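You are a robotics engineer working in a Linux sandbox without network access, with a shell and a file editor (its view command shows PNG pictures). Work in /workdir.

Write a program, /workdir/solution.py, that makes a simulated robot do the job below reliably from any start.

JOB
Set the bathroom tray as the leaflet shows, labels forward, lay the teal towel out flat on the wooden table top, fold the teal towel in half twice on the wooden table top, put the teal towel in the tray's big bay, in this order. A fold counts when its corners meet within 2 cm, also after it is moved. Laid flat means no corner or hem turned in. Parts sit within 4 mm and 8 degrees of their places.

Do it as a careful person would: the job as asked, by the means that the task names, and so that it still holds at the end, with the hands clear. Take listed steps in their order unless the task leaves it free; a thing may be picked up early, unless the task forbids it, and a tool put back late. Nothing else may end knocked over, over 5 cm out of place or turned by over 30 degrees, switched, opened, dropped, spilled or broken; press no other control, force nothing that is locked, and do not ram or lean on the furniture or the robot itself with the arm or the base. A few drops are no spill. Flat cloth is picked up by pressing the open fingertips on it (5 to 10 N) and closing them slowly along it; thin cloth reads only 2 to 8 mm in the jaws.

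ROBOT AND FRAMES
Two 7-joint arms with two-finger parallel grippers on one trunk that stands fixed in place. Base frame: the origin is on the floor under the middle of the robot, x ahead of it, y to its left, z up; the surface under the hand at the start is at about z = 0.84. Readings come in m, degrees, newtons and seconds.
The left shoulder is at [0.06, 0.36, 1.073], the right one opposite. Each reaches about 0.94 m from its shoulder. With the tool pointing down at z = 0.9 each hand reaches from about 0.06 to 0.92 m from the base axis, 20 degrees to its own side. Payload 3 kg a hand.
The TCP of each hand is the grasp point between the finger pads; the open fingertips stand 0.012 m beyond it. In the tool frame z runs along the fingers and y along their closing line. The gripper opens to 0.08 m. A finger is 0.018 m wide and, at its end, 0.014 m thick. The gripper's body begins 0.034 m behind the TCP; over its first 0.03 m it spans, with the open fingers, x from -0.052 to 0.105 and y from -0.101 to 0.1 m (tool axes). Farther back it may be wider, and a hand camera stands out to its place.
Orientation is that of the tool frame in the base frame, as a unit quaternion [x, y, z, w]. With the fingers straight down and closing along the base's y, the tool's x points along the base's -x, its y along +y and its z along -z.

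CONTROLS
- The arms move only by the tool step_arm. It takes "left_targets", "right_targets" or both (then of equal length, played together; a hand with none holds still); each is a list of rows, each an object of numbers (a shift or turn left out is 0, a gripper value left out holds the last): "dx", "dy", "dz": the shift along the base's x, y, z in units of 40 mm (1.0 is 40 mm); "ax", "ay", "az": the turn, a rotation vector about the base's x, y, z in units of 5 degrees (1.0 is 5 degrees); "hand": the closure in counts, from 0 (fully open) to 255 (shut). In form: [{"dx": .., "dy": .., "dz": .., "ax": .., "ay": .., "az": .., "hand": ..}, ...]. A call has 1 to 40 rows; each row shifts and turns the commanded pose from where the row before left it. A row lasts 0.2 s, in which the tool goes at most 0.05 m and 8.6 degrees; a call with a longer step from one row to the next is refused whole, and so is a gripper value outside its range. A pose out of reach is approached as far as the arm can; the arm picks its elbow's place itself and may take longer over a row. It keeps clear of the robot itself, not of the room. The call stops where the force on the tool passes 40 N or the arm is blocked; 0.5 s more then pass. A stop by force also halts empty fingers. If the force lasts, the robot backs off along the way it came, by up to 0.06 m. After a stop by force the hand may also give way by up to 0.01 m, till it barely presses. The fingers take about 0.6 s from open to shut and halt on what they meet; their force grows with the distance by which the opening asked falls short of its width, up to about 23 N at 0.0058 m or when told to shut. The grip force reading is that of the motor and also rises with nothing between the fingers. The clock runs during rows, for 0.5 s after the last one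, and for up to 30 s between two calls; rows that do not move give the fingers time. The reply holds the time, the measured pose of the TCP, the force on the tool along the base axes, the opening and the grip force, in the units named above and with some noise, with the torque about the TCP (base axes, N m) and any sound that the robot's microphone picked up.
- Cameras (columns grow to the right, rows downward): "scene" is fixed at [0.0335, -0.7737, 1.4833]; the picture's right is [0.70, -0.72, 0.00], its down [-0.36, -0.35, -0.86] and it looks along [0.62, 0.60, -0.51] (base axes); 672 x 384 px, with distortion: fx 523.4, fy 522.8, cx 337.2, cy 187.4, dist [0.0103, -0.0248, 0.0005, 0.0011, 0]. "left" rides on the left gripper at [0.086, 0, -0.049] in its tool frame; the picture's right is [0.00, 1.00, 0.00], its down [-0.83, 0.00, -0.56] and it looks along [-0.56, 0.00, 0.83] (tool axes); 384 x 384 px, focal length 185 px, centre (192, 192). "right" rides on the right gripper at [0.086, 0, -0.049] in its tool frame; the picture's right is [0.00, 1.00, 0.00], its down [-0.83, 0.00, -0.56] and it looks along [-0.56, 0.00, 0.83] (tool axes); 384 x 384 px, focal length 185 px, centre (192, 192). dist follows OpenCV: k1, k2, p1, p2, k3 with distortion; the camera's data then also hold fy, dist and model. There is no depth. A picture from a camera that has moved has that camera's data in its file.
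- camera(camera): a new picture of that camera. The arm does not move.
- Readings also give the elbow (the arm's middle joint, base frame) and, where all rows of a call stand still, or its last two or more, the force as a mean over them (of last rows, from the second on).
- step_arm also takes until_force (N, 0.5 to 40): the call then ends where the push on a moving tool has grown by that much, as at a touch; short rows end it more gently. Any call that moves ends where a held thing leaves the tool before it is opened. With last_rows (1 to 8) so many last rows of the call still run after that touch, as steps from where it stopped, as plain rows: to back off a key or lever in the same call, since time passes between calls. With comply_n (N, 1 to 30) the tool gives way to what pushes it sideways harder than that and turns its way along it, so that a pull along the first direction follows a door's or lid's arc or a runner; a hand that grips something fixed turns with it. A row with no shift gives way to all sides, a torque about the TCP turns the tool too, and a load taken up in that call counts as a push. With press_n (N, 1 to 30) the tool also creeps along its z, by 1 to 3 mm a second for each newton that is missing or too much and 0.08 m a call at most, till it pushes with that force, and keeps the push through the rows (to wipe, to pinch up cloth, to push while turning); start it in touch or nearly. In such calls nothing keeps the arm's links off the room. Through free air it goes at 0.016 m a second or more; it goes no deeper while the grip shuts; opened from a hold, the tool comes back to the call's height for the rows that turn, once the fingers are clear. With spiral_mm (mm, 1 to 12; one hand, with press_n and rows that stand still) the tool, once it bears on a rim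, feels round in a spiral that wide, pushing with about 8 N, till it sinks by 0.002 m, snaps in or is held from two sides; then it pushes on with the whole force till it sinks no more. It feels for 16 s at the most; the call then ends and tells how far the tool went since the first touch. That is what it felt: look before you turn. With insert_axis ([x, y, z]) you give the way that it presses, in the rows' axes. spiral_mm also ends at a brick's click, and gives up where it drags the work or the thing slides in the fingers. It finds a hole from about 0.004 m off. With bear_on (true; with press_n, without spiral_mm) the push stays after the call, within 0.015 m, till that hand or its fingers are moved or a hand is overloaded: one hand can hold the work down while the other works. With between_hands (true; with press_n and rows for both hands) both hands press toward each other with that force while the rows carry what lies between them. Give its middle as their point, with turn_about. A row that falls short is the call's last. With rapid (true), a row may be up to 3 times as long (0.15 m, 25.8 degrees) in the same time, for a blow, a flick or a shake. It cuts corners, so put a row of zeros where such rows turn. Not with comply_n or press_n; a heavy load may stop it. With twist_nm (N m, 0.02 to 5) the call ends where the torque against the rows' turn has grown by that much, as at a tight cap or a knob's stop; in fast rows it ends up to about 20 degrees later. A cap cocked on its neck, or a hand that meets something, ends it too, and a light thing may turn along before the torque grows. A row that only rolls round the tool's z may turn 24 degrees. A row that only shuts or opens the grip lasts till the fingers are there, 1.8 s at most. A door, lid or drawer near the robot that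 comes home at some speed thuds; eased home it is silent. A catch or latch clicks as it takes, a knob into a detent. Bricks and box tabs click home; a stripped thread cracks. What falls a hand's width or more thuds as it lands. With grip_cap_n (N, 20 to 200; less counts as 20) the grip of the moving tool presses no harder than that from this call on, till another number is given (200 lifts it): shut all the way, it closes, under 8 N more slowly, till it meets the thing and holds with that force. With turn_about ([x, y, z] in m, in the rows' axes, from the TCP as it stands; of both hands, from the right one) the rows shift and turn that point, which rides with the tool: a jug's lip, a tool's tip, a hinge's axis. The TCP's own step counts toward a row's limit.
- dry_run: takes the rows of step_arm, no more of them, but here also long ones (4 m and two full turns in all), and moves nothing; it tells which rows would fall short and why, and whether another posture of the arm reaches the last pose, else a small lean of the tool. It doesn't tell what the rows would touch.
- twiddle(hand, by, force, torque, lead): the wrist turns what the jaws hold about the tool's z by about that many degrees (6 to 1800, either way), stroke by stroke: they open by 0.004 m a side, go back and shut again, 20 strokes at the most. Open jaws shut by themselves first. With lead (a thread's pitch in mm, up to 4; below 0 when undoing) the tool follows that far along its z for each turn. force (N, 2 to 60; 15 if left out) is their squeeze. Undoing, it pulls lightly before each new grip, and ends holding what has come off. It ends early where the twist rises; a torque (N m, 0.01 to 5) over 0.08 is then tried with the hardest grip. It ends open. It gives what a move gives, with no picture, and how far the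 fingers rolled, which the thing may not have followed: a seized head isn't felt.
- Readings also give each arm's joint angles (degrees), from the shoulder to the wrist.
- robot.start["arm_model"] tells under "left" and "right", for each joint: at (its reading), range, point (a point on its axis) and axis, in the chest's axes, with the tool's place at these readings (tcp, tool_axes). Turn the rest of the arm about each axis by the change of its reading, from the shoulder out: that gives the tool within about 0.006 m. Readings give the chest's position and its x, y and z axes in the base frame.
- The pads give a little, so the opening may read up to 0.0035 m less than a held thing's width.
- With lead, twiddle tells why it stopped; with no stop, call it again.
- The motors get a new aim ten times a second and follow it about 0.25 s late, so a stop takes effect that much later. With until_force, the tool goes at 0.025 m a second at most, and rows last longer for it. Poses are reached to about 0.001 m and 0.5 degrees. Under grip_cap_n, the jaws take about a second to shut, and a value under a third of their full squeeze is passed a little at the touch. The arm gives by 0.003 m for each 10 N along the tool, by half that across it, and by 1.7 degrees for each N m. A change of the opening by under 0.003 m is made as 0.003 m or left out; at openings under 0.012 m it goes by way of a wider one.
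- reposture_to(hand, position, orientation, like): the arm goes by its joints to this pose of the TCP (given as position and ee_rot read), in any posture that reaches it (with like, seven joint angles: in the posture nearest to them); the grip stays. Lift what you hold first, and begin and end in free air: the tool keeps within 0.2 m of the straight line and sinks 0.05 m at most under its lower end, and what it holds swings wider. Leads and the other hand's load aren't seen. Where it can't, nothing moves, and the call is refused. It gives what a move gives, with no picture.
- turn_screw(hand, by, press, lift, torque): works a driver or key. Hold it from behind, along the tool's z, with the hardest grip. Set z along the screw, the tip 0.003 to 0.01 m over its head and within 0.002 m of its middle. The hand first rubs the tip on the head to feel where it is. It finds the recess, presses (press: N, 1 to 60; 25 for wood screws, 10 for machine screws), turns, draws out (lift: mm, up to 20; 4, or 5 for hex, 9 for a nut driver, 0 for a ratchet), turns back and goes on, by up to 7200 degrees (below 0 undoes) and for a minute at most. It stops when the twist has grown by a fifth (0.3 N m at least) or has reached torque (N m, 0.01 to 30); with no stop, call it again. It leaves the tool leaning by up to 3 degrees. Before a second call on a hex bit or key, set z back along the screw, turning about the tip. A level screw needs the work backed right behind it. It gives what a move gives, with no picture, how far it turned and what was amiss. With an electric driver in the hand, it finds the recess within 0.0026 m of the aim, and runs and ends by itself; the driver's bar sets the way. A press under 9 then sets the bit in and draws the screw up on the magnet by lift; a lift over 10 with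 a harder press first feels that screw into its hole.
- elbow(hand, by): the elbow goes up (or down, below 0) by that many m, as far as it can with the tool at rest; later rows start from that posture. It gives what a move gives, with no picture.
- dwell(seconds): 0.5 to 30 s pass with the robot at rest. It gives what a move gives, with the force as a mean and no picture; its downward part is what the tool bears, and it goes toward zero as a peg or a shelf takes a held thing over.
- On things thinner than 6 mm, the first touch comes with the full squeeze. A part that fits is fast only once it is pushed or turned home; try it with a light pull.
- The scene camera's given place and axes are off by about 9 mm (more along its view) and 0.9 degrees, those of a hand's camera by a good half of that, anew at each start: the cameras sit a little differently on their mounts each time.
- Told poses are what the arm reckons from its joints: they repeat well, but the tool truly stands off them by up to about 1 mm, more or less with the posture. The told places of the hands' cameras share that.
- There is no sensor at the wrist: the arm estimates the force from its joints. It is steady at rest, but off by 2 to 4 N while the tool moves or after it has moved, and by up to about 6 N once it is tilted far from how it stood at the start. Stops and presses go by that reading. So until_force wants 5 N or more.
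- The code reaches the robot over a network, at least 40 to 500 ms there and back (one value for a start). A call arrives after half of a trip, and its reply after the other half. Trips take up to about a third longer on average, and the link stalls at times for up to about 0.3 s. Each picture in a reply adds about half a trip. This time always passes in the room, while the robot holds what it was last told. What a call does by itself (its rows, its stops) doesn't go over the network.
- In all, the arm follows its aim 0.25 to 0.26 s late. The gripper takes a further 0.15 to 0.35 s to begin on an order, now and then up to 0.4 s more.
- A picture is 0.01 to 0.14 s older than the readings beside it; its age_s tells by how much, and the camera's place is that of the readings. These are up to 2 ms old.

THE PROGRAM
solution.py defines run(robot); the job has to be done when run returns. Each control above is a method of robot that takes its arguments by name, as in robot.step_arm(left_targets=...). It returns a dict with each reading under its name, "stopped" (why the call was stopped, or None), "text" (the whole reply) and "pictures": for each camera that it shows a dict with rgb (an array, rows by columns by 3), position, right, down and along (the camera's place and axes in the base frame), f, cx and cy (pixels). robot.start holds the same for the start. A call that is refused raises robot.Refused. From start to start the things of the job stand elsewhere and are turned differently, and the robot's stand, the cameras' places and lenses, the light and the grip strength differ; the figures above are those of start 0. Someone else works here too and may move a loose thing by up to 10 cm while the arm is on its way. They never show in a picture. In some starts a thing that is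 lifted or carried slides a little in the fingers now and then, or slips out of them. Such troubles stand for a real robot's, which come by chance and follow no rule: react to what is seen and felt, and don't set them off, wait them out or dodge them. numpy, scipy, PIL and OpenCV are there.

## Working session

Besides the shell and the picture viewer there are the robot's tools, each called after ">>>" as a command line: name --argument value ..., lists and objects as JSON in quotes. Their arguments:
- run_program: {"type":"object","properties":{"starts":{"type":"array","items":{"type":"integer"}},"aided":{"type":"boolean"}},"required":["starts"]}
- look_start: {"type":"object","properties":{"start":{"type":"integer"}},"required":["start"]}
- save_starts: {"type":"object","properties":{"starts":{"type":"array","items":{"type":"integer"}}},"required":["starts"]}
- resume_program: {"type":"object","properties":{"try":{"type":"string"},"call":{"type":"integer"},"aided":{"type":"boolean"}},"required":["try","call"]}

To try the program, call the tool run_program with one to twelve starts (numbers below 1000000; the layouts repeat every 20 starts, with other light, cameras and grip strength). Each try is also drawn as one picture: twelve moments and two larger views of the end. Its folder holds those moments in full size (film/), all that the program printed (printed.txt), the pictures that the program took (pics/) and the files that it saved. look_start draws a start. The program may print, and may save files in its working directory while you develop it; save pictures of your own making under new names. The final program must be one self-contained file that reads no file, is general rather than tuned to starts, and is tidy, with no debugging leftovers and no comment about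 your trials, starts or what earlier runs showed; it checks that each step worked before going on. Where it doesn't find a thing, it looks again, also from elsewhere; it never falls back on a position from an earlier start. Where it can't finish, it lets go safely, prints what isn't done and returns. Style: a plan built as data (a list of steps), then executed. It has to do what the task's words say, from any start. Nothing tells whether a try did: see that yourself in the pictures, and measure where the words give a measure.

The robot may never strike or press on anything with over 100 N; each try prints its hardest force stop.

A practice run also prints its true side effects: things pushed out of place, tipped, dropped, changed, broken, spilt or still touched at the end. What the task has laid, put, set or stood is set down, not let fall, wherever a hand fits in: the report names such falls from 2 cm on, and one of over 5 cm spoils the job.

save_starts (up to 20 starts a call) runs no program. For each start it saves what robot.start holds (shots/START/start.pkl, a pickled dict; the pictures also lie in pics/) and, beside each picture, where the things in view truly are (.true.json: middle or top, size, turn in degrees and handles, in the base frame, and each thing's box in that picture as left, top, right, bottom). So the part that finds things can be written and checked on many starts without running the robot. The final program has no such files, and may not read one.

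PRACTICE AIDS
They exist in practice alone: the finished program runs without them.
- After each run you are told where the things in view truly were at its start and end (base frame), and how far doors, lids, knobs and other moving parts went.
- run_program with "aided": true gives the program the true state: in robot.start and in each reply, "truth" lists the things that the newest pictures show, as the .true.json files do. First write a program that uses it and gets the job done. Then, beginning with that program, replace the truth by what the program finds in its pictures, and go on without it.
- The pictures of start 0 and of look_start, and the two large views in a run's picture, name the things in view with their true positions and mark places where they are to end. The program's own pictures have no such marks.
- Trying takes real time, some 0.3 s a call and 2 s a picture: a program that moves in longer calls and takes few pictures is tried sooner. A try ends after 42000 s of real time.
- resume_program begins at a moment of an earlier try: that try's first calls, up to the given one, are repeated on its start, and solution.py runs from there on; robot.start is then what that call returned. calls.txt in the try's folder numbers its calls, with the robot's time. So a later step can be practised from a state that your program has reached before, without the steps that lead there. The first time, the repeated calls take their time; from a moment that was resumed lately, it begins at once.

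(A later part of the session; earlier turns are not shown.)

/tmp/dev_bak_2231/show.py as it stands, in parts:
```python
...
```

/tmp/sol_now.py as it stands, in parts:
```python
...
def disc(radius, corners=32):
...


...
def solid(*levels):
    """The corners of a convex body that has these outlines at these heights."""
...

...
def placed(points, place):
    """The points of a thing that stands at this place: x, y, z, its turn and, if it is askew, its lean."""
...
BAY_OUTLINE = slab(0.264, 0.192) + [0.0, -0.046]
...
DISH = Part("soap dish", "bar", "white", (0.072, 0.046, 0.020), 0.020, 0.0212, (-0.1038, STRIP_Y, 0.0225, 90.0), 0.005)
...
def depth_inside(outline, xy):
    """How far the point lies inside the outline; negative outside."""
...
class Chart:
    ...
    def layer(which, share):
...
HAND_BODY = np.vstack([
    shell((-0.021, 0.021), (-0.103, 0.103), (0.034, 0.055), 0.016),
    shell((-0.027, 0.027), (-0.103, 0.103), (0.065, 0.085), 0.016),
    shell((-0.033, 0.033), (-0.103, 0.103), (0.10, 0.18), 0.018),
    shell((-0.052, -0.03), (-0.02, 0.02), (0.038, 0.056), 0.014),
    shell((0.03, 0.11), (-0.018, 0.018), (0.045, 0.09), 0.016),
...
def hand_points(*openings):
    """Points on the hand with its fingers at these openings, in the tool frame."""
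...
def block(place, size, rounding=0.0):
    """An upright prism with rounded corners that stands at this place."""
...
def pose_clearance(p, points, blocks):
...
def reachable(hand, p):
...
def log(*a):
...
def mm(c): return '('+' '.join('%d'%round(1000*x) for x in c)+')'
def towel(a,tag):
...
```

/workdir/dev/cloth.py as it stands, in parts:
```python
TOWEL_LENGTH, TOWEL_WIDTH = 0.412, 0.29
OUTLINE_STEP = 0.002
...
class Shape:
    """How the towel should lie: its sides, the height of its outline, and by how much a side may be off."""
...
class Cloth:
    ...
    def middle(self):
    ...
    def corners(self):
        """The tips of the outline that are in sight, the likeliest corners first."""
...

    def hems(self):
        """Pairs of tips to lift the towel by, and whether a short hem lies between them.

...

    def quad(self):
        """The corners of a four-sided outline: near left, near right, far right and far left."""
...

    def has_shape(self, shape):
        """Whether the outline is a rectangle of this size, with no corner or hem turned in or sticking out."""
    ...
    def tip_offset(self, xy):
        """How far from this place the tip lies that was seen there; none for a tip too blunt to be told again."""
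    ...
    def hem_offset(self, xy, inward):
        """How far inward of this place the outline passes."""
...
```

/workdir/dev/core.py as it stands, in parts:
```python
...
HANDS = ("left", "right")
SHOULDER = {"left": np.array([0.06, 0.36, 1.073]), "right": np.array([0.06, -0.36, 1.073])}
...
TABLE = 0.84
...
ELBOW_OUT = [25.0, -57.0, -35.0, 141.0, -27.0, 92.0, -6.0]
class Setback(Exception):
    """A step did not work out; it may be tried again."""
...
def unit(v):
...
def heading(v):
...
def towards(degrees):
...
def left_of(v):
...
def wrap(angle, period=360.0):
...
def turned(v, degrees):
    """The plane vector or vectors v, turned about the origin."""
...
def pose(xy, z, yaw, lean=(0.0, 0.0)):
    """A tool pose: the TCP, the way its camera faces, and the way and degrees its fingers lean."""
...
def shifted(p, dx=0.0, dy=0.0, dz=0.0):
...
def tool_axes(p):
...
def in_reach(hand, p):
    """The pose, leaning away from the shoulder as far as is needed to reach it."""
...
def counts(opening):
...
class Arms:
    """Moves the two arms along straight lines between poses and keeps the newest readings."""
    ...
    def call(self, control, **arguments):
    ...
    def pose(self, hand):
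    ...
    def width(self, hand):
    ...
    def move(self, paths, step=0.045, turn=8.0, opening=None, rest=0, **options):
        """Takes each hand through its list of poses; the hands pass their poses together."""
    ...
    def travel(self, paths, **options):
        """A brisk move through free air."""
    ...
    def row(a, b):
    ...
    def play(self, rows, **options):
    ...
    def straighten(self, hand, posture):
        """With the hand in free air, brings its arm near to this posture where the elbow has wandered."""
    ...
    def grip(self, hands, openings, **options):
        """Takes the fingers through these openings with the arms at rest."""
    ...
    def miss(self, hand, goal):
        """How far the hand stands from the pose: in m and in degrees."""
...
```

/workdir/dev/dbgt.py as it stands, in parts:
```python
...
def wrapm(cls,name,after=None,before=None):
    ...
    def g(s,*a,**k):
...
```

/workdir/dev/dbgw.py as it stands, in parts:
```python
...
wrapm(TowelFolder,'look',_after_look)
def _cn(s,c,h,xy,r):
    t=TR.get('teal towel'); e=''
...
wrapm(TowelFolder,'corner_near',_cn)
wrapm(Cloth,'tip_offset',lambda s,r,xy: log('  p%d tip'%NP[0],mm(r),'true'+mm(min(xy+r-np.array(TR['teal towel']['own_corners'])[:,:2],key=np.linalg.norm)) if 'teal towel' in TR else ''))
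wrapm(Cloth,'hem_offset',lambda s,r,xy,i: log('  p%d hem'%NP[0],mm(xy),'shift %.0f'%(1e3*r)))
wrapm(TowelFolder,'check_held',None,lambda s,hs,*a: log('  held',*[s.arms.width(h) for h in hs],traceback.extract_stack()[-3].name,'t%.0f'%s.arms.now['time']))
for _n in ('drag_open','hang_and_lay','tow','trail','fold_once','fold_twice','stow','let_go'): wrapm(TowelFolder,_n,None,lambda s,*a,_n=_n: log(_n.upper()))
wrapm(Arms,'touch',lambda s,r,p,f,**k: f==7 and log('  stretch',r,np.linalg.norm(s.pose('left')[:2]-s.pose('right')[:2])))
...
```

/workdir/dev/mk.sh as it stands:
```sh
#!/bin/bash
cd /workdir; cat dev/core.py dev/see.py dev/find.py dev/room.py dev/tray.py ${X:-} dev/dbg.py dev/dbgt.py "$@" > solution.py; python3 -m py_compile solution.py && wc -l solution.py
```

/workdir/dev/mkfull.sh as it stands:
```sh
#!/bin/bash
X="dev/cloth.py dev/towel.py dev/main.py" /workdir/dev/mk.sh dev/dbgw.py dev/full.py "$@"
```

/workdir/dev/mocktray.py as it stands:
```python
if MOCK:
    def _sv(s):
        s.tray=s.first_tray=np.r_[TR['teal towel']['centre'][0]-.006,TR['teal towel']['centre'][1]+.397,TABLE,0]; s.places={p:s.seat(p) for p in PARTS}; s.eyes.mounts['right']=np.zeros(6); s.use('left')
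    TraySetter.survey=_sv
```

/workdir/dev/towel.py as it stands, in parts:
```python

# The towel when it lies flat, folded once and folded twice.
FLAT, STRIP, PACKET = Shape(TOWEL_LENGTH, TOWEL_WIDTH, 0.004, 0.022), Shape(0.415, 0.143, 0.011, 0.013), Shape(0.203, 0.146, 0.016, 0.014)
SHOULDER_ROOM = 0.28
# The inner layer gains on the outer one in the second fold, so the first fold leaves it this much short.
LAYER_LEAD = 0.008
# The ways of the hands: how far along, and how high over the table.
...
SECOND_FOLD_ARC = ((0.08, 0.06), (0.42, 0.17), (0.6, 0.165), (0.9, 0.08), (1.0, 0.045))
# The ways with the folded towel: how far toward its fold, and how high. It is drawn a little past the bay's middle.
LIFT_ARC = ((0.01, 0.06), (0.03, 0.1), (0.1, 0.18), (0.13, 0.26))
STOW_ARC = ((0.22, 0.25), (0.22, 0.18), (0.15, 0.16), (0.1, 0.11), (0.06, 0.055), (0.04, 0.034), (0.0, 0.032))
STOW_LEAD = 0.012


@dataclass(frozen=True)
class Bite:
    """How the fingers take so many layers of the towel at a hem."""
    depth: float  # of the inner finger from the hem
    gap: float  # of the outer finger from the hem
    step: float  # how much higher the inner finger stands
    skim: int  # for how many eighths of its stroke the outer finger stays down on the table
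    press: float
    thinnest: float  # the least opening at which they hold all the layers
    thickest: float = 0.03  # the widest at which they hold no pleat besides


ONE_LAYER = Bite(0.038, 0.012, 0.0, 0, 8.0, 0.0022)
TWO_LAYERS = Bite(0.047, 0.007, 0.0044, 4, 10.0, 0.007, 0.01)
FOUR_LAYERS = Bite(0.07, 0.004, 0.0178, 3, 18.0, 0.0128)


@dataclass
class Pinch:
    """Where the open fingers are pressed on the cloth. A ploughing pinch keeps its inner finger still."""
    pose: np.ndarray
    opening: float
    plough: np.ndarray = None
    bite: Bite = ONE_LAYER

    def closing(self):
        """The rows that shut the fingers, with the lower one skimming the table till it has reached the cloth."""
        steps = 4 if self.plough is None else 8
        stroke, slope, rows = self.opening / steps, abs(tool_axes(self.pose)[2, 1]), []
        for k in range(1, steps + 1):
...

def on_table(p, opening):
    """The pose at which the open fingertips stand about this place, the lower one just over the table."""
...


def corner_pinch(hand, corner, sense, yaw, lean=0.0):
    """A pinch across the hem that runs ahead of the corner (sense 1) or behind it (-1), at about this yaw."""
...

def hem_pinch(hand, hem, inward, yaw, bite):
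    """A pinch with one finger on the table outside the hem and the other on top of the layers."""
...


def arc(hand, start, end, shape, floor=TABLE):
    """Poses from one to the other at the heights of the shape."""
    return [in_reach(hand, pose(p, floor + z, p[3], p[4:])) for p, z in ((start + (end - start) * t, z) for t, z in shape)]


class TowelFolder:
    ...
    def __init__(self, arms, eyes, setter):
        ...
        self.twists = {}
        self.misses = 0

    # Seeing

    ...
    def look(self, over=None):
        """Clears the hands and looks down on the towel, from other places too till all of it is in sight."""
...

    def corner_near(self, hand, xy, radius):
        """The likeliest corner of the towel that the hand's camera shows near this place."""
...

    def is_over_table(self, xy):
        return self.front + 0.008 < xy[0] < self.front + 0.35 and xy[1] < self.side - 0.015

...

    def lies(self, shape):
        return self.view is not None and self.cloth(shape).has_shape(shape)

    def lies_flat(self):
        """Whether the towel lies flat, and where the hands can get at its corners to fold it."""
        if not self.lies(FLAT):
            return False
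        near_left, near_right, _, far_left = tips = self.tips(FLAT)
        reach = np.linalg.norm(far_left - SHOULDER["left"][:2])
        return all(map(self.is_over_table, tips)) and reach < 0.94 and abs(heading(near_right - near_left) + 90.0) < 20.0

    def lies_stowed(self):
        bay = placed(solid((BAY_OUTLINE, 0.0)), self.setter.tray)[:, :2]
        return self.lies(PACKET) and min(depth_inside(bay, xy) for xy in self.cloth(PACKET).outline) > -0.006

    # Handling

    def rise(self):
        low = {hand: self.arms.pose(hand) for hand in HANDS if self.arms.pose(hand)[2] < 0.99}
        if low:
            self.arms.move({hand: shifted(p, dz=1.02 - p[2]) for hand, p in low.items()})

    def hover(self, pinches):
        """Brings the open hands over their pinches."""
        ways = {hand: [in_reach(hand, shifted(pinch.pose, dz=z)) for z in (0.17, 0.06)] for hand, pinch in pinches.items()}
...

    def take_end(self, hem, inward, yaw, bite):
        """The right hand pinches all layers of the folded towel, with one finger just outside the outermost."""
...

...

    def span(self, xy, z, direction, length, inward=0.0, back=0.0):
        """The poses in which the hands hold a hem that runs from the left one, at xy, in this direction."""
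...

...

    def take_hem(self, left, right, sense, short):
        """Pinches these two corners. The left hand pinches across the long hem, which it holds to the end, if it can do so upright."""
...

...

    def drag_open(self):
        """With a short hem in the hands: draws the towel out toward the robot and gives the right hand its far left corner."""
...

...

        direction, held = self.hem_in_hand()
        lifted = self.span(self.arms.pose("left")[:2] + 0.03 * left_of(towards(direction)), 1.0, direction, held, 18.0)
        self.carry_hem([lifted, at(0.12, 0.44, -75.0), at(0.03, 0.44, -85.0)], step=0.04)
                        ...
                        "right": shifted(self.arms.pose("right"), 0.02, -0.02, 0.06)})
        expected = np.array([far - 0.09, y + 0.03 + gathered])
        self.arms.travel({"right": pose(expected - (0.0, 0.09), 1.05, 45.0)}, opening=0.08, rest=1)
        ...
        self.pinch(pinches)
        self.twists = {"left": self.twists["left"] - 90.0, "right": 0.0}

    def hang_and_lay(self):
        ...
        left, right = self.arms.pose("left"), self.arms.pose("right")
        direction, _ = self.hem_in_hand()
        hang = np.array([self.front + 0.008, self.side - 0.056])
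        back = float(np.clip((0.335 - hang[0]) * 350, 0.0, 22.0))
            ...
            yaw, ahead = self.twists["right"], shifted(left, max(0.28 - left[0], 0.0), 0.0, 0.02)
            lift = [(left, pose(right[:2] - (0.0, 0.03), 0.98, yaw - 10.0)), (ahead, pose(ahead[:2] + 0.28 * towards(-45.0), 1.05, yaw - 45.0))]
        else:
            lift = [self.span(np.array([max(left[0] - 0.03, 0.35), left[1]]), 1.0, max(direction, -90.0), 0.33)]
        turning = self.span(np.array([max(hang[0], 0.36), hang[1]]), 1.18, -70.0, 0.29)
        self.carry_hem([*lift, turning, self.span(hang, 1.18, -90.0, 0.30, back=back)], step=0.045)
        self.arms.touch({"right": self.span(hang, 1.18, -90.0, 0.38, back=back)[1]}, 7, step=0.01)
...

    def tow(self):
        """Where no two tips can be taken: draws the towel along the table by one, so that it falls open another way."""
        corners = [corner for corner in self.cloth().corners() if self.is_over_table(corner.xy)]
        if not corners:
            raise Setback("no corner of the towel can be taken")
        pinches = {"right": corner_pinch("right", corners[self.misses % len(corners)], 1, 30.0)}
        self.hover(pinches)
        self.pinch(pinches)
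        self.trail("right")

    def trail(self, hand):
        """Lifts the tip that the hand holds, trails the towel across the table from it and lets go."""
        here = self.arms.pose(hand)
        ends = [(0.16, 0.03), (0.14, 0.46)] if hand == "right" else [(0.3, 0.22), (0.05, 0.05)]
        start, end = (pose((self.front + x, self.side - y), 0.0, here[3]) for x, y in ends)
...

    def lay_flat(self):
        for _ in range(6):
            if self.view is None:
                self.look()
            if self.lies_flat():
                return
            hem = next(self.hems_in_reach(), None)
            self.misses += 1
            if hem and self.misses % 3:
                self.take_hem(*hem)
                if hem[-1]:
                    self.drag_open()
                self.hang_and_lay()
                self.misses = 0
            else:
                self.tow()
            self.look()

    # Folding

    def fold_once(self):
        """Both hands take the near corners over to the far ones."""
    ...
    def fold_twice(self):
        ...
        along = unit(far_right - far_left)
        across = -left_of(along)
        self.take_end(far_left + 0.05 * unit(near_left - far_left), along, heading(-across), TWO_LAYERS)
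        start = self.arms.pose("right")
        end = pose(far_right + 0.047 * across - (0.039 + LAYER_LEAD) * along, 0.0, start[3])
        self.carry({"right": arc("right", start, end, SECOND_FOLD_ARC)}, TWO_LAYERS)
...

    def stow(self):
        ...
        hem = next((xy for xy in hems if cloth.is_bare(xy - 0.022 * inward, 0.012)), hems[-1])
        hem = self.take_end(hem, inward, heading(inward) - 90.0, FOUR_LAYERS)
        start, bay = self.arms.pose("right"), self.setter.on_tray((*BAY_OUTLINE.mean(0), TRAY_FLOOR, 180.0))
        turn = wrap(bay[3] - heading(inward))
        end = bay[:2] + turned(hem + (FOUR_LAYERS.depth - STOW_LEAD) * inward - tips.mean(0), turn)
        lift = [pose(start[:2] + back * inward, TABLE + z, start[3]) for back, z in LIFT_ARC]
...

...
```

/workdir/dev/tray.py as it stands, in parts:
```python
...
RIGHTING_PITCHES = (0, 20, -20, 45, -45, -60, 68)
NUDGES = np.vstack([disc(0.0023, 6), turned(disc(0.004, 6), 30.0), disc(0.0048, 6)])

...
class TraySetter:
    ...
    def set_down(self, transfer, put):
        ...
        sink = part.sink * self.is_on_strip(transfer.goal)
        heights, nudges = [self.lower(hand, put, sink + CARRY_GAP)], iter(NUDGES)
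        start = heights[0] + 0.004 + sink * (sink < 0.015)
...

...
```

```bash
cd /workdir; grep -h -B1 -E "^(DRAG_OPEN|HANG_AND_LAY)" runs/0{31,32,33,34,35,36,37}_*/log.txt | grep "held" | awk 'NF==5{printf "%s/%s ",$2,$3}'; echo; grep -h -A1 -E "^  pinch \[[^]]*\] \[" runs/0{31,32,33,34,35,36,37}_*/log.txt | grep pinch.\\[ | awk '{print}' | sed 's/  pinch //' | sort | uniq | cut -c1-80 | head -50 | paste - - ; sed -n 1,149p dev/see.py | grep -n "class Chart" -A48
```

```text
0.007/0.0042 0.0064/0.0038 0.009/0.0043 0.0043/0.0043 0.0048/0.0045 0.0034/0.0037 0.0062/0.0047 0.0048/0.0045 0.0049/0.0042 0.0065/0.0039 0.0044/0.0039 0.0046/0.004 0.0047/0.004 0.0043/0.004 0.0065/0.0037 0.0046/0.004 0.0048/0.0046 0.0071/0.0046 0.0063/0.0046 0.005/0.0073 0.0076/0.0043 0.0048/0.0041 0.0043/0.0045 0.0043/0.0076 0.0045/0.0042 0.0045/0.0042 0.0061/0.0042 
[296, -232, 855, -88, 0, 0] [305, -547, 855, 92, 0, 0]	[308, -423, 857, -76, 3, -11] [457, -576, 857, 147, -15, 10]
[309, -423, 857, -75, 3, -11] [458, -578, 857, 147, -15, 10]	[312, -220, 855, -90, 0, 0] [314, -531, 855, 90, 0, 0]
[314, -216, 855, -89, 0, 0] [318, -528, 855, 91, 0, 0]	[315, -268, 855, -90, 0, 0] [313, -581, 855, 90, 0, 0]
[316, -162, 855, -91, 0, 0] [316, -476, 855, 89, 0, 0]	[319, -315, 856, -6, -6, 1] [458, -477, 857, 147, -15, 10]
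[319, -365, 856, -4, -7, 0] [457, -527, 857, 147, -15, 10]	[319, -366, 856, -6, -6, 1] [458, -527, 857, 148, -15, 9]
[320, -315, 856, -7, -5, 1] [458, -475, 857, 147, -15, 10]	[320, -317, 856, -7, -5, 1] [459, -477, 857, 148, -15, 10]
[320, -414, 862, -9, -6, -11] [458, -576, 857, 147, -15, 10]	[321, -316, 856, -7, -5, 1] [458, -476, 857, 148, -15, 10]
[325, -261, 855, -92, 0, 0] [314, -573, 855, 88, 0, 0]	[332, -128, 855, -92, 0, 0] [314, -501, 855, 88, 0, 0]
[333, -162, 855, 96, 0, 0] [487, -225, 857, 156, -16, 7]	[335, -133, 855, -96, 0, 0] [311, -495, 855, 94, 0, 0]
[354, -426, 861, -33, 9, -14] [560, -529, 857, 173, -18, 2]	[371, -317, 855, -9, 0, 0] [508, -478, 857, 147, -15, 10]
[374, -171, 855, -90, 0, 0] [372, -483, 855, 90, 0, 0]	[378, -412, 858, -38, 12, -10] [580, -518, 857, 158, -17, 7]
[403, -146, 855, -110, 0, 0] [362, -497, 855, 93, 0, 0]	[406, -421, 858, -76, 6, -21] [557, -574, 857, 148, -15, 10]
[414, -265, 855, -109, 0, 0] [322, -604, 855, 73, 0, 0]	[417, -120, 855, -91, 0, 0] [414, -433, 855, 89, 0, 0]
[419, -263, 855, -3, 0, 0] [557, -426, 857, 148, -15, 10]	[419, -267, 855, -7, 0, 0] [558, -427, 857, 146, -15, 10]
[442, -82, 855, -94, 0, 0] [419, -451, 855, 86, 0, 0]	[455, -274, 855, -74, 0, 0] [536, -618, 855, 99, 0, 0]
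[470, -192, 855, -102, 0, 0] [467, -553, 855, 91, 0, 0]	[477, -288, 855, -70, 0, 0] [604, -616, 855, 112, 0, 0]
[489, -283, 855, -4, 0, 0] [616, -480, 857, 150, -16, 9]	[491, -222, 855, -26, 0, 0] [548, -404, 857, 127, -11, 14]
[509, -140, 855, -86, 0, 0] [408, -543, 855, 61, 0, 0]	[516, -199, 855, -87, 0, 0] [421, -533, 855, 60, 0, 0]
[534, -182, 855, -105, 0, 0] [448, -528, 855, 75, 0, 0]	[572, -240, 855, -108, 0, 0] [573, -585, 855, 90, 0, 0]
[575, -198, 855, -92, 0, 0] [585, -536, 855, 90, 0, 0]	[596, -301, 858, -55, 13, -16] [464, -450, 857, 54, 10, 15]
[603, -187, 855, -98, 0, 0] [584, -537, 855, 88, 0, 0]	
```

```bash
cd /workdir; cp -r dev dev_bak_0430; cat dev/see.py | sed -n '/^class Chart/,/^def /p' | head -50; grep -n "^def " dev/see.py dev/find.py
```

```text
dev/see.py:3:def disc(radius, corners=32):
dev/see.py:8:def slab(length, width, rounding=0.002):
dev/see.py:14:def solid(*levels):
dev/see.py:19:def is_askew(place):
dev/see.py:23:def placed(points, place):
dev/see.py:29:def ramp(values, low, high):
dev/find.py:111:def local(points, place):
dev/find.py:117:def depth_inside(outline, xy):
dev/find.py:141:def spot_tray(view):
dev/find.py:154:def pad_marks(view):
dev/find.py:163:def fit_tray(views, tray, mount=None, reaches=(20, 12, 6, 4, 3, 2)):
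dev/find.py:206:def spot_part(views, part, chart, base, hidden):
dev/find.py:242:def likeness(views, part, place, hidden):
dev/find.py:280:def grid(*ticks):
dev/find.py:284:def fit_part(views, part, place, hidden, window=0.012):
dev/find.py:299:def climb(score, place, part, scales):
dev/find.py:313:def sunk(part, place):
dev/find.py:318:def spot_askew(views, part, chart, hidden):
dev/find.py:341:def fit_askew(views, part, place, hidden):
dev/find.py:353:def label_band(view, part, place, hidden):
dev/find.py:367:def label_heading(views, part, place, hidden):
```

```bash
cd /workdir; cat dev/see.py; sed -n 111,124p dev/find.py
```

```text
def disc(radius, corners=32):
    angles = np.arange(corners) * 2 * np.pi / corners
    return radius * np.c_[np.cos(angles), np.sin(angles)]


def slab(length, width, rounding=0.002):
    """The outline of a rectangle with rounded corners."""
    arc = turned(disc(rounding, 16), 11.25)
    return arc + np.sign(arc) * [length / 2 - rounding, width / 2 - rounding]


def solid(*levels):
    """The corners of a convex body that has these outlines at these heights."""
    return np.vstack([np.c_[outline, np.full(len(outline), z)] for outline, z in levels])


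def is_askew(place):
    return len(place) > 4


def placed(points, place):
    """The points of a thing that stands at this place: x, y, z, its turn and, if it is askew, its lean."""
    points = np.c_[turned(points[:, :2], place[3]), points[:, 2]]
    return (points @ leaning(place[4:]).T if is_askew(place) else points) + place[:3]


def ramp(values, low, high):
    return np.clip((values - low) / (high - low), 0.0, 1.0)


TABLE_TONES = np.array([0.12, -0.26, 5.15])

# How surely a pixel has a colour, by its redness, blueness and brightness against the table's wood.
COLOURS = {
    "orange": lambda red, blue, light: ramp(red, 0.08, 0.18) * np.maximum(
        ramp(blue, -0.35, -0.75) * ramp(light, -1.5, -1.0), ramp(blue, 0.05, -0.05) * ramp(light, -0.3, -0.1)),
    "green": lambda red, blue, light: ramp(red, -0.2, -0.55) * ramp(blue, 0.1, -0.05),
    "pink": lambda red, blue, light: ramp(red - 0.25 * blue, -0.05, 0.08) * ramp(blue, 0.08, 0.26) * ramp(light, -1.7, -1.2),
    "blue": lambda red, blue, light: ramp(blue, 0.3, 0.55) * ramp(red, 0.2, 0.05),
    "yellow": lambda red, blue, light: ramp(blue + 3 * red, -0.12, -0.4) * ramp(red, -0.3, -0.15) * ramp(blue, -0.08, -0.25) * ramp(light, -1.3, -0.8),
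    "white": lambda red, blue, light: ramp(blue - red, 0.1, 0.3) * ramp(abs(red + 0.08), 0.2, 0.1) * ramp(blue, 0.45, 0.35) * ramp(light, -0.9, -0.3),
    "label": lambda red, blue, light: ramp(blue, -0.02, 0.12) * ramp(abs(red + 0.05), 0.25, 0.12) * ramp(light, -1.9, -1.4),
    "teal": lambda red, blue, light: ramp(red, -0.15, -0.55) * ramp(blue, -0.15, 0.0) * ramp(blue, 0.5, 0.4),
    "wood": lambda red, blue, light: ramp(abs(red), 0.14, 0.08) * ramp(blue, 0.16, 0.1) * ramp(blue, -0.4, -0.3) * ramp(light, -1.1, -0.8),
    "brown": lambda red, blue, light: ramp(red + 0.4 * blue, 0.05, 0.18) * ramp(light, -0.1, -0.4),
}


class View:
    """A picture of a hand's camera, with the pose of that hand and the error of the camera's mount."""

    def __init__(self, picture, tcp, tool, opening, mount):
        self.rgb = picture["rgb"].astype(np.float32)
        self.focal = picture["f"]
        self.centre = np.array([picture["cx"], picture["cy"]]) - 0.5
        self.told_origin = np.array(picture["position"], float)
        self.told_axes = np.array([picture["right"], picture["down"], picture["along"]], float).T
        self.tcp, self.tool = np.array(tcp, float), tool
        self.set_mount(mount)
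        self.opening = opening
        self.free = ~self.hand_mask(opening)
        logs = np.log(cv2.GaussianBlur(self.rgb, (0, 0), 0.6) + 4.0)
        tones = np.dstack([logs[..., 0] - logs[..., 1], logs[..., 2] - logs[..., 1], logs[..., 1]])
        wood = self.free & np.all(np.abs(tones - TABLE_TONES) < [0.1, 0.16, 0.6], 2)
        table = np.median(tones[wood], 0) if wood.sum() > 2000 else TABLE_TONES
        gain = np.clip(TABLE_TONES[1] / table[1], 0.85, 1.4)
        self.tones = (tones - table) * [gain, gain, 1.0]
        smooth = np.where(self.free[..., None], cv2.GaussianBlur(np.sqrt(self.rgb), (0, 0), 0.6), np.float32("nan"))
        self.slopes = [cv2.Sobel(smooth, -1, *order, scale=1 / 8) for order in ((1, 0), (0, 1))]

    def colour(self, *names):
        """How surely each pixel has one of these colours; not a number where the hand hides it."""
        sure = np.max([COLOURS[name](*np.moveaxis(self.tones, 2, 0)) for name in names], 0)
        return np.where(self.free, sure, np.nan)

    def set_mount(self, mount):
        self.origin = self.told_origin + self.told_axes @ mount[:3]
        self.axes = self.told_axes @ Rotation.from_rotvec(mount[3:]).as_matrix()

    def pixels(self, points):
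        local = (points - self.origin) @ self.axes
        return self.centre + self.focal * local[..., :2] / np.maximum(local[..., 2:], 1e-3)

    def points(self, pixels, z):
        """Where the rays of these pixels meet the level z."""
        flat = (np.asarray(pixels, float) - self.centre) / self.focal
        rays = np.concatenate([flat, np.ones_like(flat[..., :1])], -1) @ self.axes.T
        return self.origin + rays * (z - self.origin[2]) / np.minimum(rays[..., 2:], -1e-3)

    def mask(self, *solids):
        covered = np.zeros(self.rgb.shape[:2], np.uint8)
        for corners in solids:
            hull = cv2.convexHull(np.clip(self.pixels(corners), -1e4, 1e4).astype(np.float32))
            cv2.fillConvexPoly(covered, np.round(hull * 16).astype(np.int32), 1, shift=4)
        return covered > 0

    def hand_mask(self, opening):
        tip = slab(0.024, 0.021) + [0.0, opening / 2 + 0.007]
        root = slab(0.030, 0.026) + [0.0, opening / 2 + 0.020]
        fingers = [solid((tip, 0.014), (tip, -0.010)), solid((tip, 0.0), (root, -0.020), (root, -0.036))]
        parts = fingers + [f * [1, -1, 1] for f in fingers] + [solid((slab(0.05, 0.22), -0.030), (slab(0.05, 0.22), -0.07))]
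        return self.mask(*(self.tcp + part @ self.tool.T for part in parts))

    def sample(self, image, pixels):
        """The image at these pixels; not a number outside it."""
        pixels = np.asarray(pixels, np.float32)
        return cv2.remap(image.astype(np.float32), pixels[..., 0], pixels[..., 1], cv2.INTER_LINEAR,
                         borderValue=(math.nan,) * 3)

    def outline(self, solids, spacing=3.0):
        """Points of the solids that lie on their joint silhouette, and its outward normals in the picture."""
        flats = [self.pixels(corners).astype(np.float32) for corners in solids]
        hulls = [cv2.convexHull(flat, returnPoints=False)[:, 0] for flat in flats]
        points, normals = [], []
        for corners, flat, hull in zip(solids, flats, hulls):
            sides = flat[np.roll(hull, -1)] - flat[hull]
            lengths = np.maximum(np.linalg.norm(sides, axis=1), 1e-6)
            ends = np.cumsum(lengths)
            stops = np.linspace(0.0, ends[-1], int(np.clip(ends[-1] / spacing, 12, 300)), endpoint=False)
            k = np.searchsorted(ends, stops)
            share = (1.0 - (ends[k] - stops) / lengths[k])[:, None]
            near, far = hull[k], np.roll(hull, -1)[k]
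            depth = np.maximum((corners - self.origin) @ self.axes[:, 2], 1e-3)[:, None]
            share = share * depth[near] / (share * depth[near] + (1 - share) * depth[far])
            spots = corners[near] * (1 - share) + corners[far] * share
            bare = np.ones(len(spots), bool)
            for other, other_hull in zip(flats, hulls):
                if other is not flat:
                    bare &= [cv2.pointPolygonTest(other[other_hull], tuple(p), True) < -1.0 for p in self.pixels(spots)]
            points.append(spots[bare])
            normals.append((sides[k][:, ::-1] * [1, -1] / lengths[k, None])[bare])
        return np.vstack(points), np.vstack(normals)

    def edges(self, image, points, normals, reach):
        """Near each point, the pixel where the image falls most steeply along the normal, and that fall."""
        steps = np.arange(-reach - 1.5, reach + 1.6, 0.5)
        start = self.pixels(points)
        line = start[:, None] + steps[:, None] * normals[:, None]
        aside = normals[:, None, ::-1] * [1, -1]
        profile = sum(self.sample(image, line + k * aside) for k in (-1, 0, 1)) / 3
        fall = profile[:, :-4] - profile[:, 4:]
        seen = np.isfinite(fall).all(1)
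        fall = np.nan_to_num(fall)
        best = np.argmax(fall[:, 1:-1] * (1.0 - 0.3 * (steps[3:-3] / reach) ** 2), 1) + 1
        before, peak, after = (fall[np.arange(len(best)), best + k] for k in (-1, 0, 1))
        nudge = np.clip(0.5 * (after - before) / np.maximum(2 * peak - before - after, 1e-6), -1, 1)
        return start + (steps[best + 2] + 0.5 * nudge)[:, None] * normals, np.where(seen, np.maximum(peak, 0.0), 0.0), seen
def local(points, place):
    """The points in the frame of a thing that stands at this place."""
    points = np.atleast_2d(points) - place[:3]
    return placed(points @ leaning(place[4:]) if is_askew(place) else points, (0.0, 0.0, 0.0, -place[3]))


def depth_inside(outline, xy):
    """How far the point lies inside the outline; negative outside."""
    return cv2.pointPolygonTest(np.float32(outline * 1000), (xy[0] * 1000.0, xy[1] * 1000.0), True) / 1000


class Chart:
    """A grid over a level patch of the room, for looking at pictures as from straight above."""
```

```bash
cd /workdir; python3 - <<'E'
s=open('dev/towel.py').read()
def rep(a,b,n=1):
    global s
    assert s.count(a)>=1,a
    s=s.replace(a,b) if n==0 else s.replace(a,b,n)
def between(a,b,new):
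    global s
    i=s.index(a); j=s.index(b,i); s=s[:i]+new+s[j:]
rep("LAYER_LEAD = 0.008","LAYER_LEAD = 0.01")
rep('''    thinnest: float  # the least opening at which they hold all the layers
    thickest: float = 0.03  # the widest at which they hold no pleat besides
''','''    thinnest: float  # the least opening at which they hold all the layers
''')
rep("TWO_LAYERS = Bite(0.047, 0.007, 0.0044, 4, 10.0, 0.007, 0.01)","TWO_LAYERS = Bite(0.047, 0.007, 0.007, 4, 11.0, 0.0068)")
rep("FOUR_LAYERS = Bite(0.07, 0.004, 0.0178, 3, 18.0, 0.0128)","FOUR_LAYERS = Bite(0.07, 0.004, 0.0178, 3, 18.0, 0.0115)")
between('@dataclass\nclass Pinch:','def on_table','''@dataclass
class Pinch:
    """Where the open fingers are pressed on the cloth, which may lie higher by the doubt. A ploughing pinch keeps its inner finger still."""
    pose: np.ndarray
    opening: float
    plough: np.ndarray = None
    bite: Bite = ONE_LAYER
    doubt: float = 0.0

    def rows(self):
        """The rows in which the fingers come to bear and shut, with the lower one skimming the table till it has reached the cloth."""
        steps = 4 if self.plough is None else 8
        stroke, slope, rows = self.opening / steps, abs(tool_axes(self.pose)[2, 1]), [{}] * (1 + round(self.doubt / 0.003))
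        for k in range(1, steps + 1):
            shift = np.array([0.0, 0.0, -slope / 2]) if self.plough is None else self.plough / 2 - (0.0, 0.0, slope * (k <= self.bite.skim))
            rows.append(Arms.row(self.pose, shifted(self.pose, *(shift * stroke))) | {"hand": counts(self.opening - k * stroke)})
        return [*rows, {}, {}]


@dataclass
class Grasp:
    """How both hands take the towel: their pinches and the tips that these go by."""
    pinches: dict
    tips: dict
    twist: float = 0.0  # of the left hand against the line between the tips
    short: bool = False  # whether that line is a short hem


''')
rep('''def hem_pinch(''','''def top_pinch(hand, xy, yaw):
    """A pinch with both fingers on the cloth, which takes only its top layer."""
    return Pinch(on_table(in_reach(hand, pose(xy, TABLE + 0.02, yaw)), 0.04), 0.04, doubt=0.02)


def hem_pinch(''')
rep('''def arc(hand, start, end, shape, floor=TABLE):
    """Poses from one to the other at the heights of the shape."""
    return [in_reach(hand, pose(p, floor + z, p[3], p[4:])) for p, z in ((start + (end - start) * t, z) for t, z in shape)]
''','''def hem_grasp(left, right, sense, short):
    """The grasp on the corners of a hem. The left hand pinches across the long hem, which it holds to the end, if it can do so upright."""
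    direction, twist = heading(right.xy - left.xy), 90.0 * short
    pinches = {"left": corner_pinch("left", left, -sense if short else sense, direction + twist),
               "right": corner_pinch("right", right, -sense, direction + 180.0, 18.0 * short)}
    if short and abs(tool_axes(pinches["left"].pose)[2, 1]) > 0.1:
        pinches["left"], twist = corner_pinch("left", left, sense, direction, 18.0), 0.0
    return Grasp(pinches, {"left": left.xy, "right": right.xy}, twist, short)


def top_grasp(cloth, left, right):
    """The grasp on the top layer just inside any two tips."""
    direction = heading(right.xy - left.xy)
    return Grasp({"left": top_pinch("left", cloth.spot_near(left.xy), direction),
                  "right": top_pinch("right", cloth.spot_near(right.xy), direction + 180.0)}, {"left": left.xy, "right": right.xy})


def arc(hand, start, end, shape):
    """Poses from one to the other at the heights of the shape."""
    return [in_reach(hand, pose(p, TABLE + z, p[3], p[4:])) for p, z in ((start + (end - start) * t, z) for t, z in shape)]
''')
rep('''        self.misses = 0

    # Seeing''','''        self.misses = self.tows = 0

    # Seeing''')
between('    def corner_near(','    def is_over_table','')
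between('    def lies(self, shape):','    # Handling','''    def lies(self, shape):
        return self.view is not None and self.cloth(shape).has_shape(shape) and all(map(self.is_over_table, self.tips(shape)))

    def lies_flat(self):
        """Whether the towel lies flat, and where the hands can get at its corners to fold it."""
        if not self.lies(FLAT):
            return False
        near_left, near_right, _, far_left = self.tips(FLAT)
        return np.linalg.norm(far_left - SHOULDER["left"][:2]) < 0.94 and abs(heading(near_right - near_left) + 90.0) < 20.0

    def lies_stowed(self):
        if self.view is None:
            return False
        bay, cloth = placed(solid((BAY_OUTLINE, 0.0)), self.setter.tray)[:, :2], self.cloth(STOWED)
        return cloth.has_shape(STOWED) and min(depth_inside(bay, xy) for xy in cloth.outline) > -0.009

    def has_room(self, hand, pinch):
        """Whether the hand can get to this pinch without meeting the table, the tray or the leaflet behind the towel."""
        p, table = pinch.pose, block((self.front + 0.5, self.side, TABLE - 0.1, 0.0), (1.0, 2.0, 0.1))
        leaflet = block((self.front + 0.53, self.side - 0.385, TABLE, 0.0), (0.2, 0.44, 0.11))
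        return (p[0] > self.front + 0.015 and np.linalg.norm(p[4:]) < 36.0 and reachable(hand, p) and pose_clearance(p, HAND_BODY, [table]) > 0.003
                and pose_clearance(p, hand_points(pinch.opening), [leaflet, *self.setter.blocks()]) > 0.002)

''')
rep('''FLAT, STRIP, PACKET = Shape(TOWEL_LENGTH, TOWEL_WIDTH, 0.004, 0.022), Shape(0.415, 0.143, 0.011, 0.013), Shape(0.203, 0.146, 0.016, 0.014)
''','''FLAT = Shape(TOWEL_LENGTH, TOWEL_WIDTH, 0.004, 0.022)
STRIP = Shape(0.415, 0.143, 0.011, 0.013)
PACKET = Shape(0.203, 0.146, 0.016, 0.014)
STOWED = Shape(0.203, 0.15, 0.02, 0.022)
''')
rep("# The towel when it lies flat, folded once and folded twice.","# The towel when it lies flat, folded once, folded twice and in the bay.")
between('    def take_end(','    def span(','''    def take_end(self, tip, hem, inward, bite):
        """The right hand pinches all layers of the folded towel near this tip, with one finger just outside the outermost."""
        pinch = hem_pinch("right", hem, inward, wrap(heading(inward), 180.0) % 180.0 - 90.0, bite)
        self.hover({"right": pinch})
        cloth = self.close_look("right", hem, 0.04)
        cloth.tip_offset(tip)
        shift = inward * cloth.hem_offset(hem, inward)
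        pinch.pose[:2] += shift
        self.pinch({"right": pinch})
        return hem + shift

    def pinch(self, pinches):
        """Presses the fingertips on the cloth and closes them slowly."""
        bite = next(iter(pinches.values())).bite
        starts = {hand: backed(pinch.pose, pinch.doubt) for hand, pinch in pinches.items()}
        self.arms.move({hand: [shifted(start, dz=0.025), start] for hand, start in starts.items()}, step=0.025)
        try:
            self.arms.play({hand: pinch.rows() for hand, pinch in pinches.items()}, press_n=bite.press)
        except Setback:
            # A pleat that slips between the closing fingers ends the call early.
            self.arms.grip(pinches, (0.0, 0.0))
        self.check_held(pinches, bite.thinnest)

    def check_held(self, hands, thinnest):
        for hand in hands:
            if not thinnest <= self.arms.width(hand) <= 0.03:
                raise Setback(f"the {hand} hand does not hold the towel as it should")

    def carry(self, ways, bite=ONE_LAYER, step=0.03):
        """Moves the hands with the towel, which thins a little in the fingers as it hangs."""
        for _ in range(3):
            self.arms.move(ways, step=step)
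            self.check_held(ways, 0.8 * bite.thinnest)
            misses = np.max([[self.arms.miss(hand, p)[0] for p in way] for hand, way in ways.items()], 0)
            if misses[-1] <= 0.015:
                return
            for hand in ways:
                self.arms.call("elbow", hand=hand, by=0.1)
            ways = {hand: way[np.argmin(misses):] for hand, way in ways.items()}
        raise Setback("the hands fell short with the towel")

''')
between('    def take_hem(','    def drag_open','''    def grasps(self, by_hems):
        """The grasps that the hands have room for: those on hems first, if they are wanted, then those on any two tips far apart."""
        cloth = self.cloth()
        is_open = cloth.area > 0.7 * TOWEL_LENGTH * TOWEL_WIDTH
        pairs = [(flaw, *order) for flaw, first, second in cloth.tip_pairs() for order in ((first, second, 1), (second, first, -1))
                 if self.is_over_table(first.xy) and self.is_over_table(second.xy)]
        hems, others = [], []
        for flaw, left, right, sense in pairs:
            direction, chord = heading(right.xy - left.xy), np.linalg.norm(right.xy - left.xy)
            short = chord < TOWEL_WIDTH + 0.025
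            if by_hems and flaw < 4.6 and chord > 0.17 and -140.0 < direction < 10.0 and (short or is_open):
                hems.append(hem_grasp(left, right, sense, short))
            if chord > 0.29 and abs(direction + 90.0) < 45.0:
                others.append((flaw / 2 - min(chord, TOWEL_LENGTH) / 0.02, len(others), top_grasp(cloth, left, right)))
        return (grasp for grasp in (*hems, *(other[-1] for other in sorted(others))) if all(map(self.has_room, HANDS, grasp.pinches.values())))

    def take(self, grasp):
        for hand in HANDS:
            self.arms.straighten(hand, ELBOW_OUT)
        self.twists = {"left": grasp.twist, "right": 180.0}
        self.aim(grasp.pinches, grasp.tips)
        self.pinch(grasp.pinches)

    def take_corner(self, expected):
        """The right hand looks for a corner near this place and pinches it, while the left one keeps its hold."""
        for radius in (0.09, 0.11, 0.13):
            try:
                self.arms.travel({"right": pose(expected - (0.0, 0.09), 1.05, 45.0)}, opening=0.08, rest=1)
                for corner in self.close_look("right", expected, radius).corners():
                    pinch = corner_pinch("right", corner, 1, 0.0)
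                    if np.linalg.norm(corner.xy - expected) < radius and self.has_room("right", pinch):
                        self.aim({"right": pinch}, {"right": corner.xy})
                        return self.pinch({"right": pinch})
            except Setback:
                self.arms.grip(["right"], 0.05)
                self.arms.move({"right": shifted(self.arms.pose("right"), dz=0.06)})
        raise Setback("the towel's far corner could not be taken")

''')
between('''        expected = np.array([far - 0.09''','''        self.twists = {"left": self.twists["left"] - 90.0''','''        self.take_corner(np.array([far - 0.09, y + 0.03 + gathered]))
''')
rep('''        direction, _ = self.hem_in_hand()
        hang =''','''        direction, held = self.hem_in_hand()
        hang =''')
rep("max(direction, -90.0), 0.33)]","max(direction, -90.0), min(held, 0.33))]")
rep("1.18, -70.0, 0.29)","1.18, -70.0, min(held, 0.29))")
rep("1.18, -90.0, 0.30, back=back)]","1.18, -90.0, min(held, 0.30), back=back)]")
rep("pose(ahead[:2] + 0.28 * towards(-45.0)","pose(ahead[:2] + min(held, 0.28) * towards(-45.0)")
between('    def tow(self):','    def trail(','''    def tow(self):
        """Where no two tips can be taken: draws the towel along the table by one, so that it falls open another way."""
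        cloth = self.cloth()
        tips = sorted((corner.xy for corner in cloth.corners()), key=lambda xy: xy[1] - xy[0] / 2)
        spots = [cloth.spot_near((np.clip(x, self.front + 0.04, self.front + 0.32), y)) for x, y in (*tips, cloth.middle)]
        pinches = [pinch for xy in spots if self.has_room("right", pinch := top_pinch("right", xy, 90.0))]
        if not pinches:
            raise Setback("the towel lies where it cannot be taken")
        pinch, self.tows = {"right": pinches[self.tows % len(pinches)]}, self.tows + 1
        self.hover(pinch)
        self.pinch(pinch)
        self.trail("right")

''')
between('    def lay_flat(self):','    # Folding','''    def lay_flat(self):
        """Lifts the towel and lays it out till it is flat; after misses in a row it is taken in other ways."""
        for _ in range(6):
            if self.view is None:
                self.look()
            if self.lies_flat():
                self.tows = 0
                return
            grasp = next(self.grasps(by_hems=self.misses % 4 < 2), None) if self.misses % 4 < 3 else None
            self.misses += 1
            if grasp:
                self.take(grasp)
                if grasp.short:
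                    self.drag_open()
                self.hang_and_lay()
            else:
                self.tow()
            self.misses = 0
            self.look()

''')
rep("self.take_end(far_left + 0.05 * unit(near_left - far_left), along, heading(-across), TWO_LAYERS)","self.take_end(far_left, far_left + 0.05 * unit(near_left - far_left), along, TWO_LAYERS)")
rep('''        across = -left_of(along)
''','')
rep("end = pose(far_right + 0.047 * across - (0.039 + LAYER_LEAD) * along, 0.0, start[3])","end = pose(far_right - 0.047 * (along + left_of(along)), 0.0, start[3])")
rep("hem = self.take_end(hem, inward, heading(inward) - 90.0, FOUR_LAYERS)","hem = self.take_end(far_right, hem, inward, FOUR_LAYERS)")
rep("end = bay[:2] + turned(hem + (FOUR_LAYERS.depth - STOW_LEAD) * inward - tips.mean(0), turn)","end = bay[:2] + turned(hem + (FOUR_LAYERS.depth - STOW_LEAD) * inward + STOW_SWING * across - tips.mean(0), turn)")
rep('''# The ways with the folded towel: how far toward its fold, and how high. It is drawn a little past the bay's middle.''','''# The ways with the folded towel: how far toward its fold, and how high.''')
rep("STOW_LEAD = 0.012\n","# It is drawn this far past the bay's middle, and swings this far in behind the hand.\nSTOW_LEAD, STOW_SWING = 0.012, 0.01\n")
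rep("wrap(heading(inward), 180.0) % 180.0 - 90.0","wrap(heading(inward) + 90.0, 180.0)")
open('dev/towel.py','w').write(s)

s=open('dev/cloth.py').read()
between('    def hems(self):','    def quad(','''    def tip_pairs(self):
        """The pairs of tips, in their order round the outline, with their flaw: how little they look like the ends of a hem."""
        found = []
        for first, second in itertools.permutations(self.corners(), 2):
            run = (second.index - first.index) % len(self.outline)
            chord = np.linalg.norm(second.xy - first.xy)
            misfit = run * OUTLINE_STEP - chord + abs((TOWEL_WIDTH if chord < TOWEL_WIDTH + 0.025 else TOWEL_LENGTH) - chord)
            if run <= len(self.outline) / 2:
                found.append((first.flaw + second.flaw + misfit / 0.04, first, second))
        return sorted(found, key=lambda pair: pair[0])

    def spot_near(self, xy):
        """The nearest place that lies far enough inside the outline for both fingers to stand on the cloth."""
        depth = ndimage.distance_transform_edt(self.inside) * self.chart.cell
        spots = self.chart.xy[depth >= min(0.03, depth.max())]
        return spots[np.argmin(np.linalg.norm(spots - xy, axis=1))]

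''')
open('dev/cloth.py','w').write(s)

s=open('dev/tray.py').read()
rep("NUDGES = np.vstack([disc(0.0023, 6), turned(disc(0.004, 6), 30.0), disc(0.0048, 6)])",
"# The places of a three-cornered lattice round a seat, the nearest first.\nNUDGES = np.array(sorted((a * towards(0.0) + b * towards(60.0) for a in range(-3, 4) for b in range(-3, 4)), key=np.linalg.norm)[1:37])")
rep("iter(NUDGES)","iter(0.0014 * NUDGES if part is DISH else 0.0022 * NUDGES[:18])")
open('dev/tray.py','w').write(s)

s=open('dev/dbgw.py').read()
between('def _cn(','wrapm(Cloth,\'tip_offset\'','')
rep("'hang_and_lay','tow'","'take_corner','hang_and_lay','tow'")
s+='''wrapm(TowelFolder,'take',None,lambda s,g: log('TAKE','top' if g.pinches['left'].doubt else 'short' if g.short else 'long',*[mm(t) for t in g.tips.values()]))
'''
open('dev/dbgw.py','w').write(s)
E
dev/mkfull.sh dev/mocktray.py; for n in 0 7 8 16 10; do python3 dev/mock.py $n >/dev/null 2>&1 & done; wait; for n in 0 7 8 16 10; do echo "== $n"; grep -E "TAKE |setback|not done|job is done|Error|pinch \[" /tmp/m_start$n/log.txt | tail -9 | cut -c1-150; done
```

```text
2175 solution.py
== 0
  pinch [630, 22, 855, 90, 0, 0]
TAKE short (390 -256) (571 -450)
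  pinch [420, -248, 855, 42, 0, 0] [564, -425, 857, 134, -13, 13]
  pinch [674, -99, 855, 0, 0, 0]
  pinch [414, -127, 855, -90, 0, 0] [413, -437, 855, 90, 0, 0]
  pinch [637, -95, 859, 0, 0, -6]
  pinch [635, -457, 864, 0, 0, 12]
>> setback: put the towel in the bay: it did not come out right
>> not done: put the towel in the bay
== 7
TAKE short (390 -407) (569 -600)
  pinch [415, -412, 858, -46, 14, -16] [565, -575, 857, 131, -12, 14]
  pinch [673, -249, 855, -1, 0, 0]
  pinch [414, -277, 855, -90, 0, 0] [413, -589, 855, 90, 0, 0]
  pinch [638, -245, 859, 0, 0, -6]
  pinch [635, -607, 864, 0, 0, 12]
>> the job is done
== 8
TAKE short (290 -306) (469 -499)
  pinch [320, -297, 856, 41, -4, -3] [464, -475, 857, 132, -12, 13]
  pinch [583, -149, 855, -1, 0, 0]
  pinch [314, -176, 855, -90, 0, 0] [314, -487, 855, 90, 0, 0]
  pinch [538, -145, 859, 0, 0, -6]
  pinch [535, -507, 864, 0, 0, 12]
>> the job is done
== 16
TAKE short (290 -406) (469 -599)
  pinch [321, -396, 856, 41, -6, -5] [464, -575, 857, 132, -12, 13]
  pinch [583, -249, 855, -1, 0, 0]
  pinch [314, -276, 855, -90, 0, 0] [314, -587, 855, 90, 0, 0]
  pinch [538, -245, 859, 0, 0, -6]
  pinch [535, -607, 864, 0, 0, 12]
>> the job is done
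== 10
  pinch [580, 72, 855, 90, 0, 0]
TAKE short (340 -206) (519 -399)
  pinch [370, -198, 855, 41, 0, 0] [514, -375, 857, 132, -12, 13]
  pinch [633, -49, 855, -1, 0, 0]
  pinch [364, -76, 855, -90, 0, 0] [364, -387, 855, 90, 0, 0]
  pinch [588, -45, 859, 0, 0, -6]
  pinch [586, -407, 864, 0, 0, 12]
>> setback: put the towel in the bay: it did not come out right
>> not done: put the towel in the bay
```

```bash
cd /workdir; grep -A8 "^STOW" /tmp/m_start0/log.txt | head -12 | cut -c1-200; grep -A8 "^STOW" /tmp/m_start10/log.txt | grep quad | head -1; sed -n 1,40p dev/mocktray.py | cut -c1-200
```

```text
STOW
  p12 tip (3 -2) true(121 -39)
  p12 hem (635 -486) shift -1
  pinch [635, -457, 864, 0, 0, 12]
  held 0.014 pinch t77
  held 0.014 carry t78
  held 0.014 carry t83
  held 0.014 carry t89
 p13 look t92 (641 -198 843) (567 -272 843) (389 -252 843) (569 -449 843) 0.35
--
STOW
  p28 tip (3 -2) true(121 -39)
if MOCK:
    def _sv(s):
        s.tray=s.first_tray=np.r_[TR['teal towel']['centre'][0]-.006,TR['teal towel']['centre'][1]+.397,TABLE,0]; s.places={p:s.seat(p) for p in PARTS}; s.eyes.mounts['right']=np.zeros(6); s.use('left
    TraySetter.survey=_sv
```

```bash
cd /workdir; grep -A12 "^STOW" /tmp/m_start0/log.txt | sed -n 9,13p | cut -c1-200;  grep -A12 "^STOW" /tmp/m_start7/log.txt | sed -n 9,11p | cut -c1-200; python3 dev/show.py v/a.png 1 2 /tmp/m_start0/p013.pkl /tmp/m_start7/p013.pkl
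```

```text
 p13 look t92 (641 -198 843) (567 -272 843) (389 -252 843) (569 -449 843) 0.35
    quad (453 133) (455 -5) (656 -6) (656 135) sides (138 201 141 203) bow 4 area 278 True front 0.368 side -0.040
   RAISE ['<module>:34', 'run:2167', 'run:2045', 'execute:2029']
>> setback: put the towel in the bay: it did not come out right
   at [340, 500, 1180, -10, 0, 0] [599, 64, 1160, 0, -21, 10] 0.08 0.08
 p14 look t94 (641 -348 843) (567 -422 843) (389 -402 843) (569 -599 843) 0.35
    quad (455 -17) (455 -155) (655 -155) (655 -17) sides (138 201 138 201) bow 1 area 277 True front 0.369 side -0.190
>> done: put the towel in the bay
```

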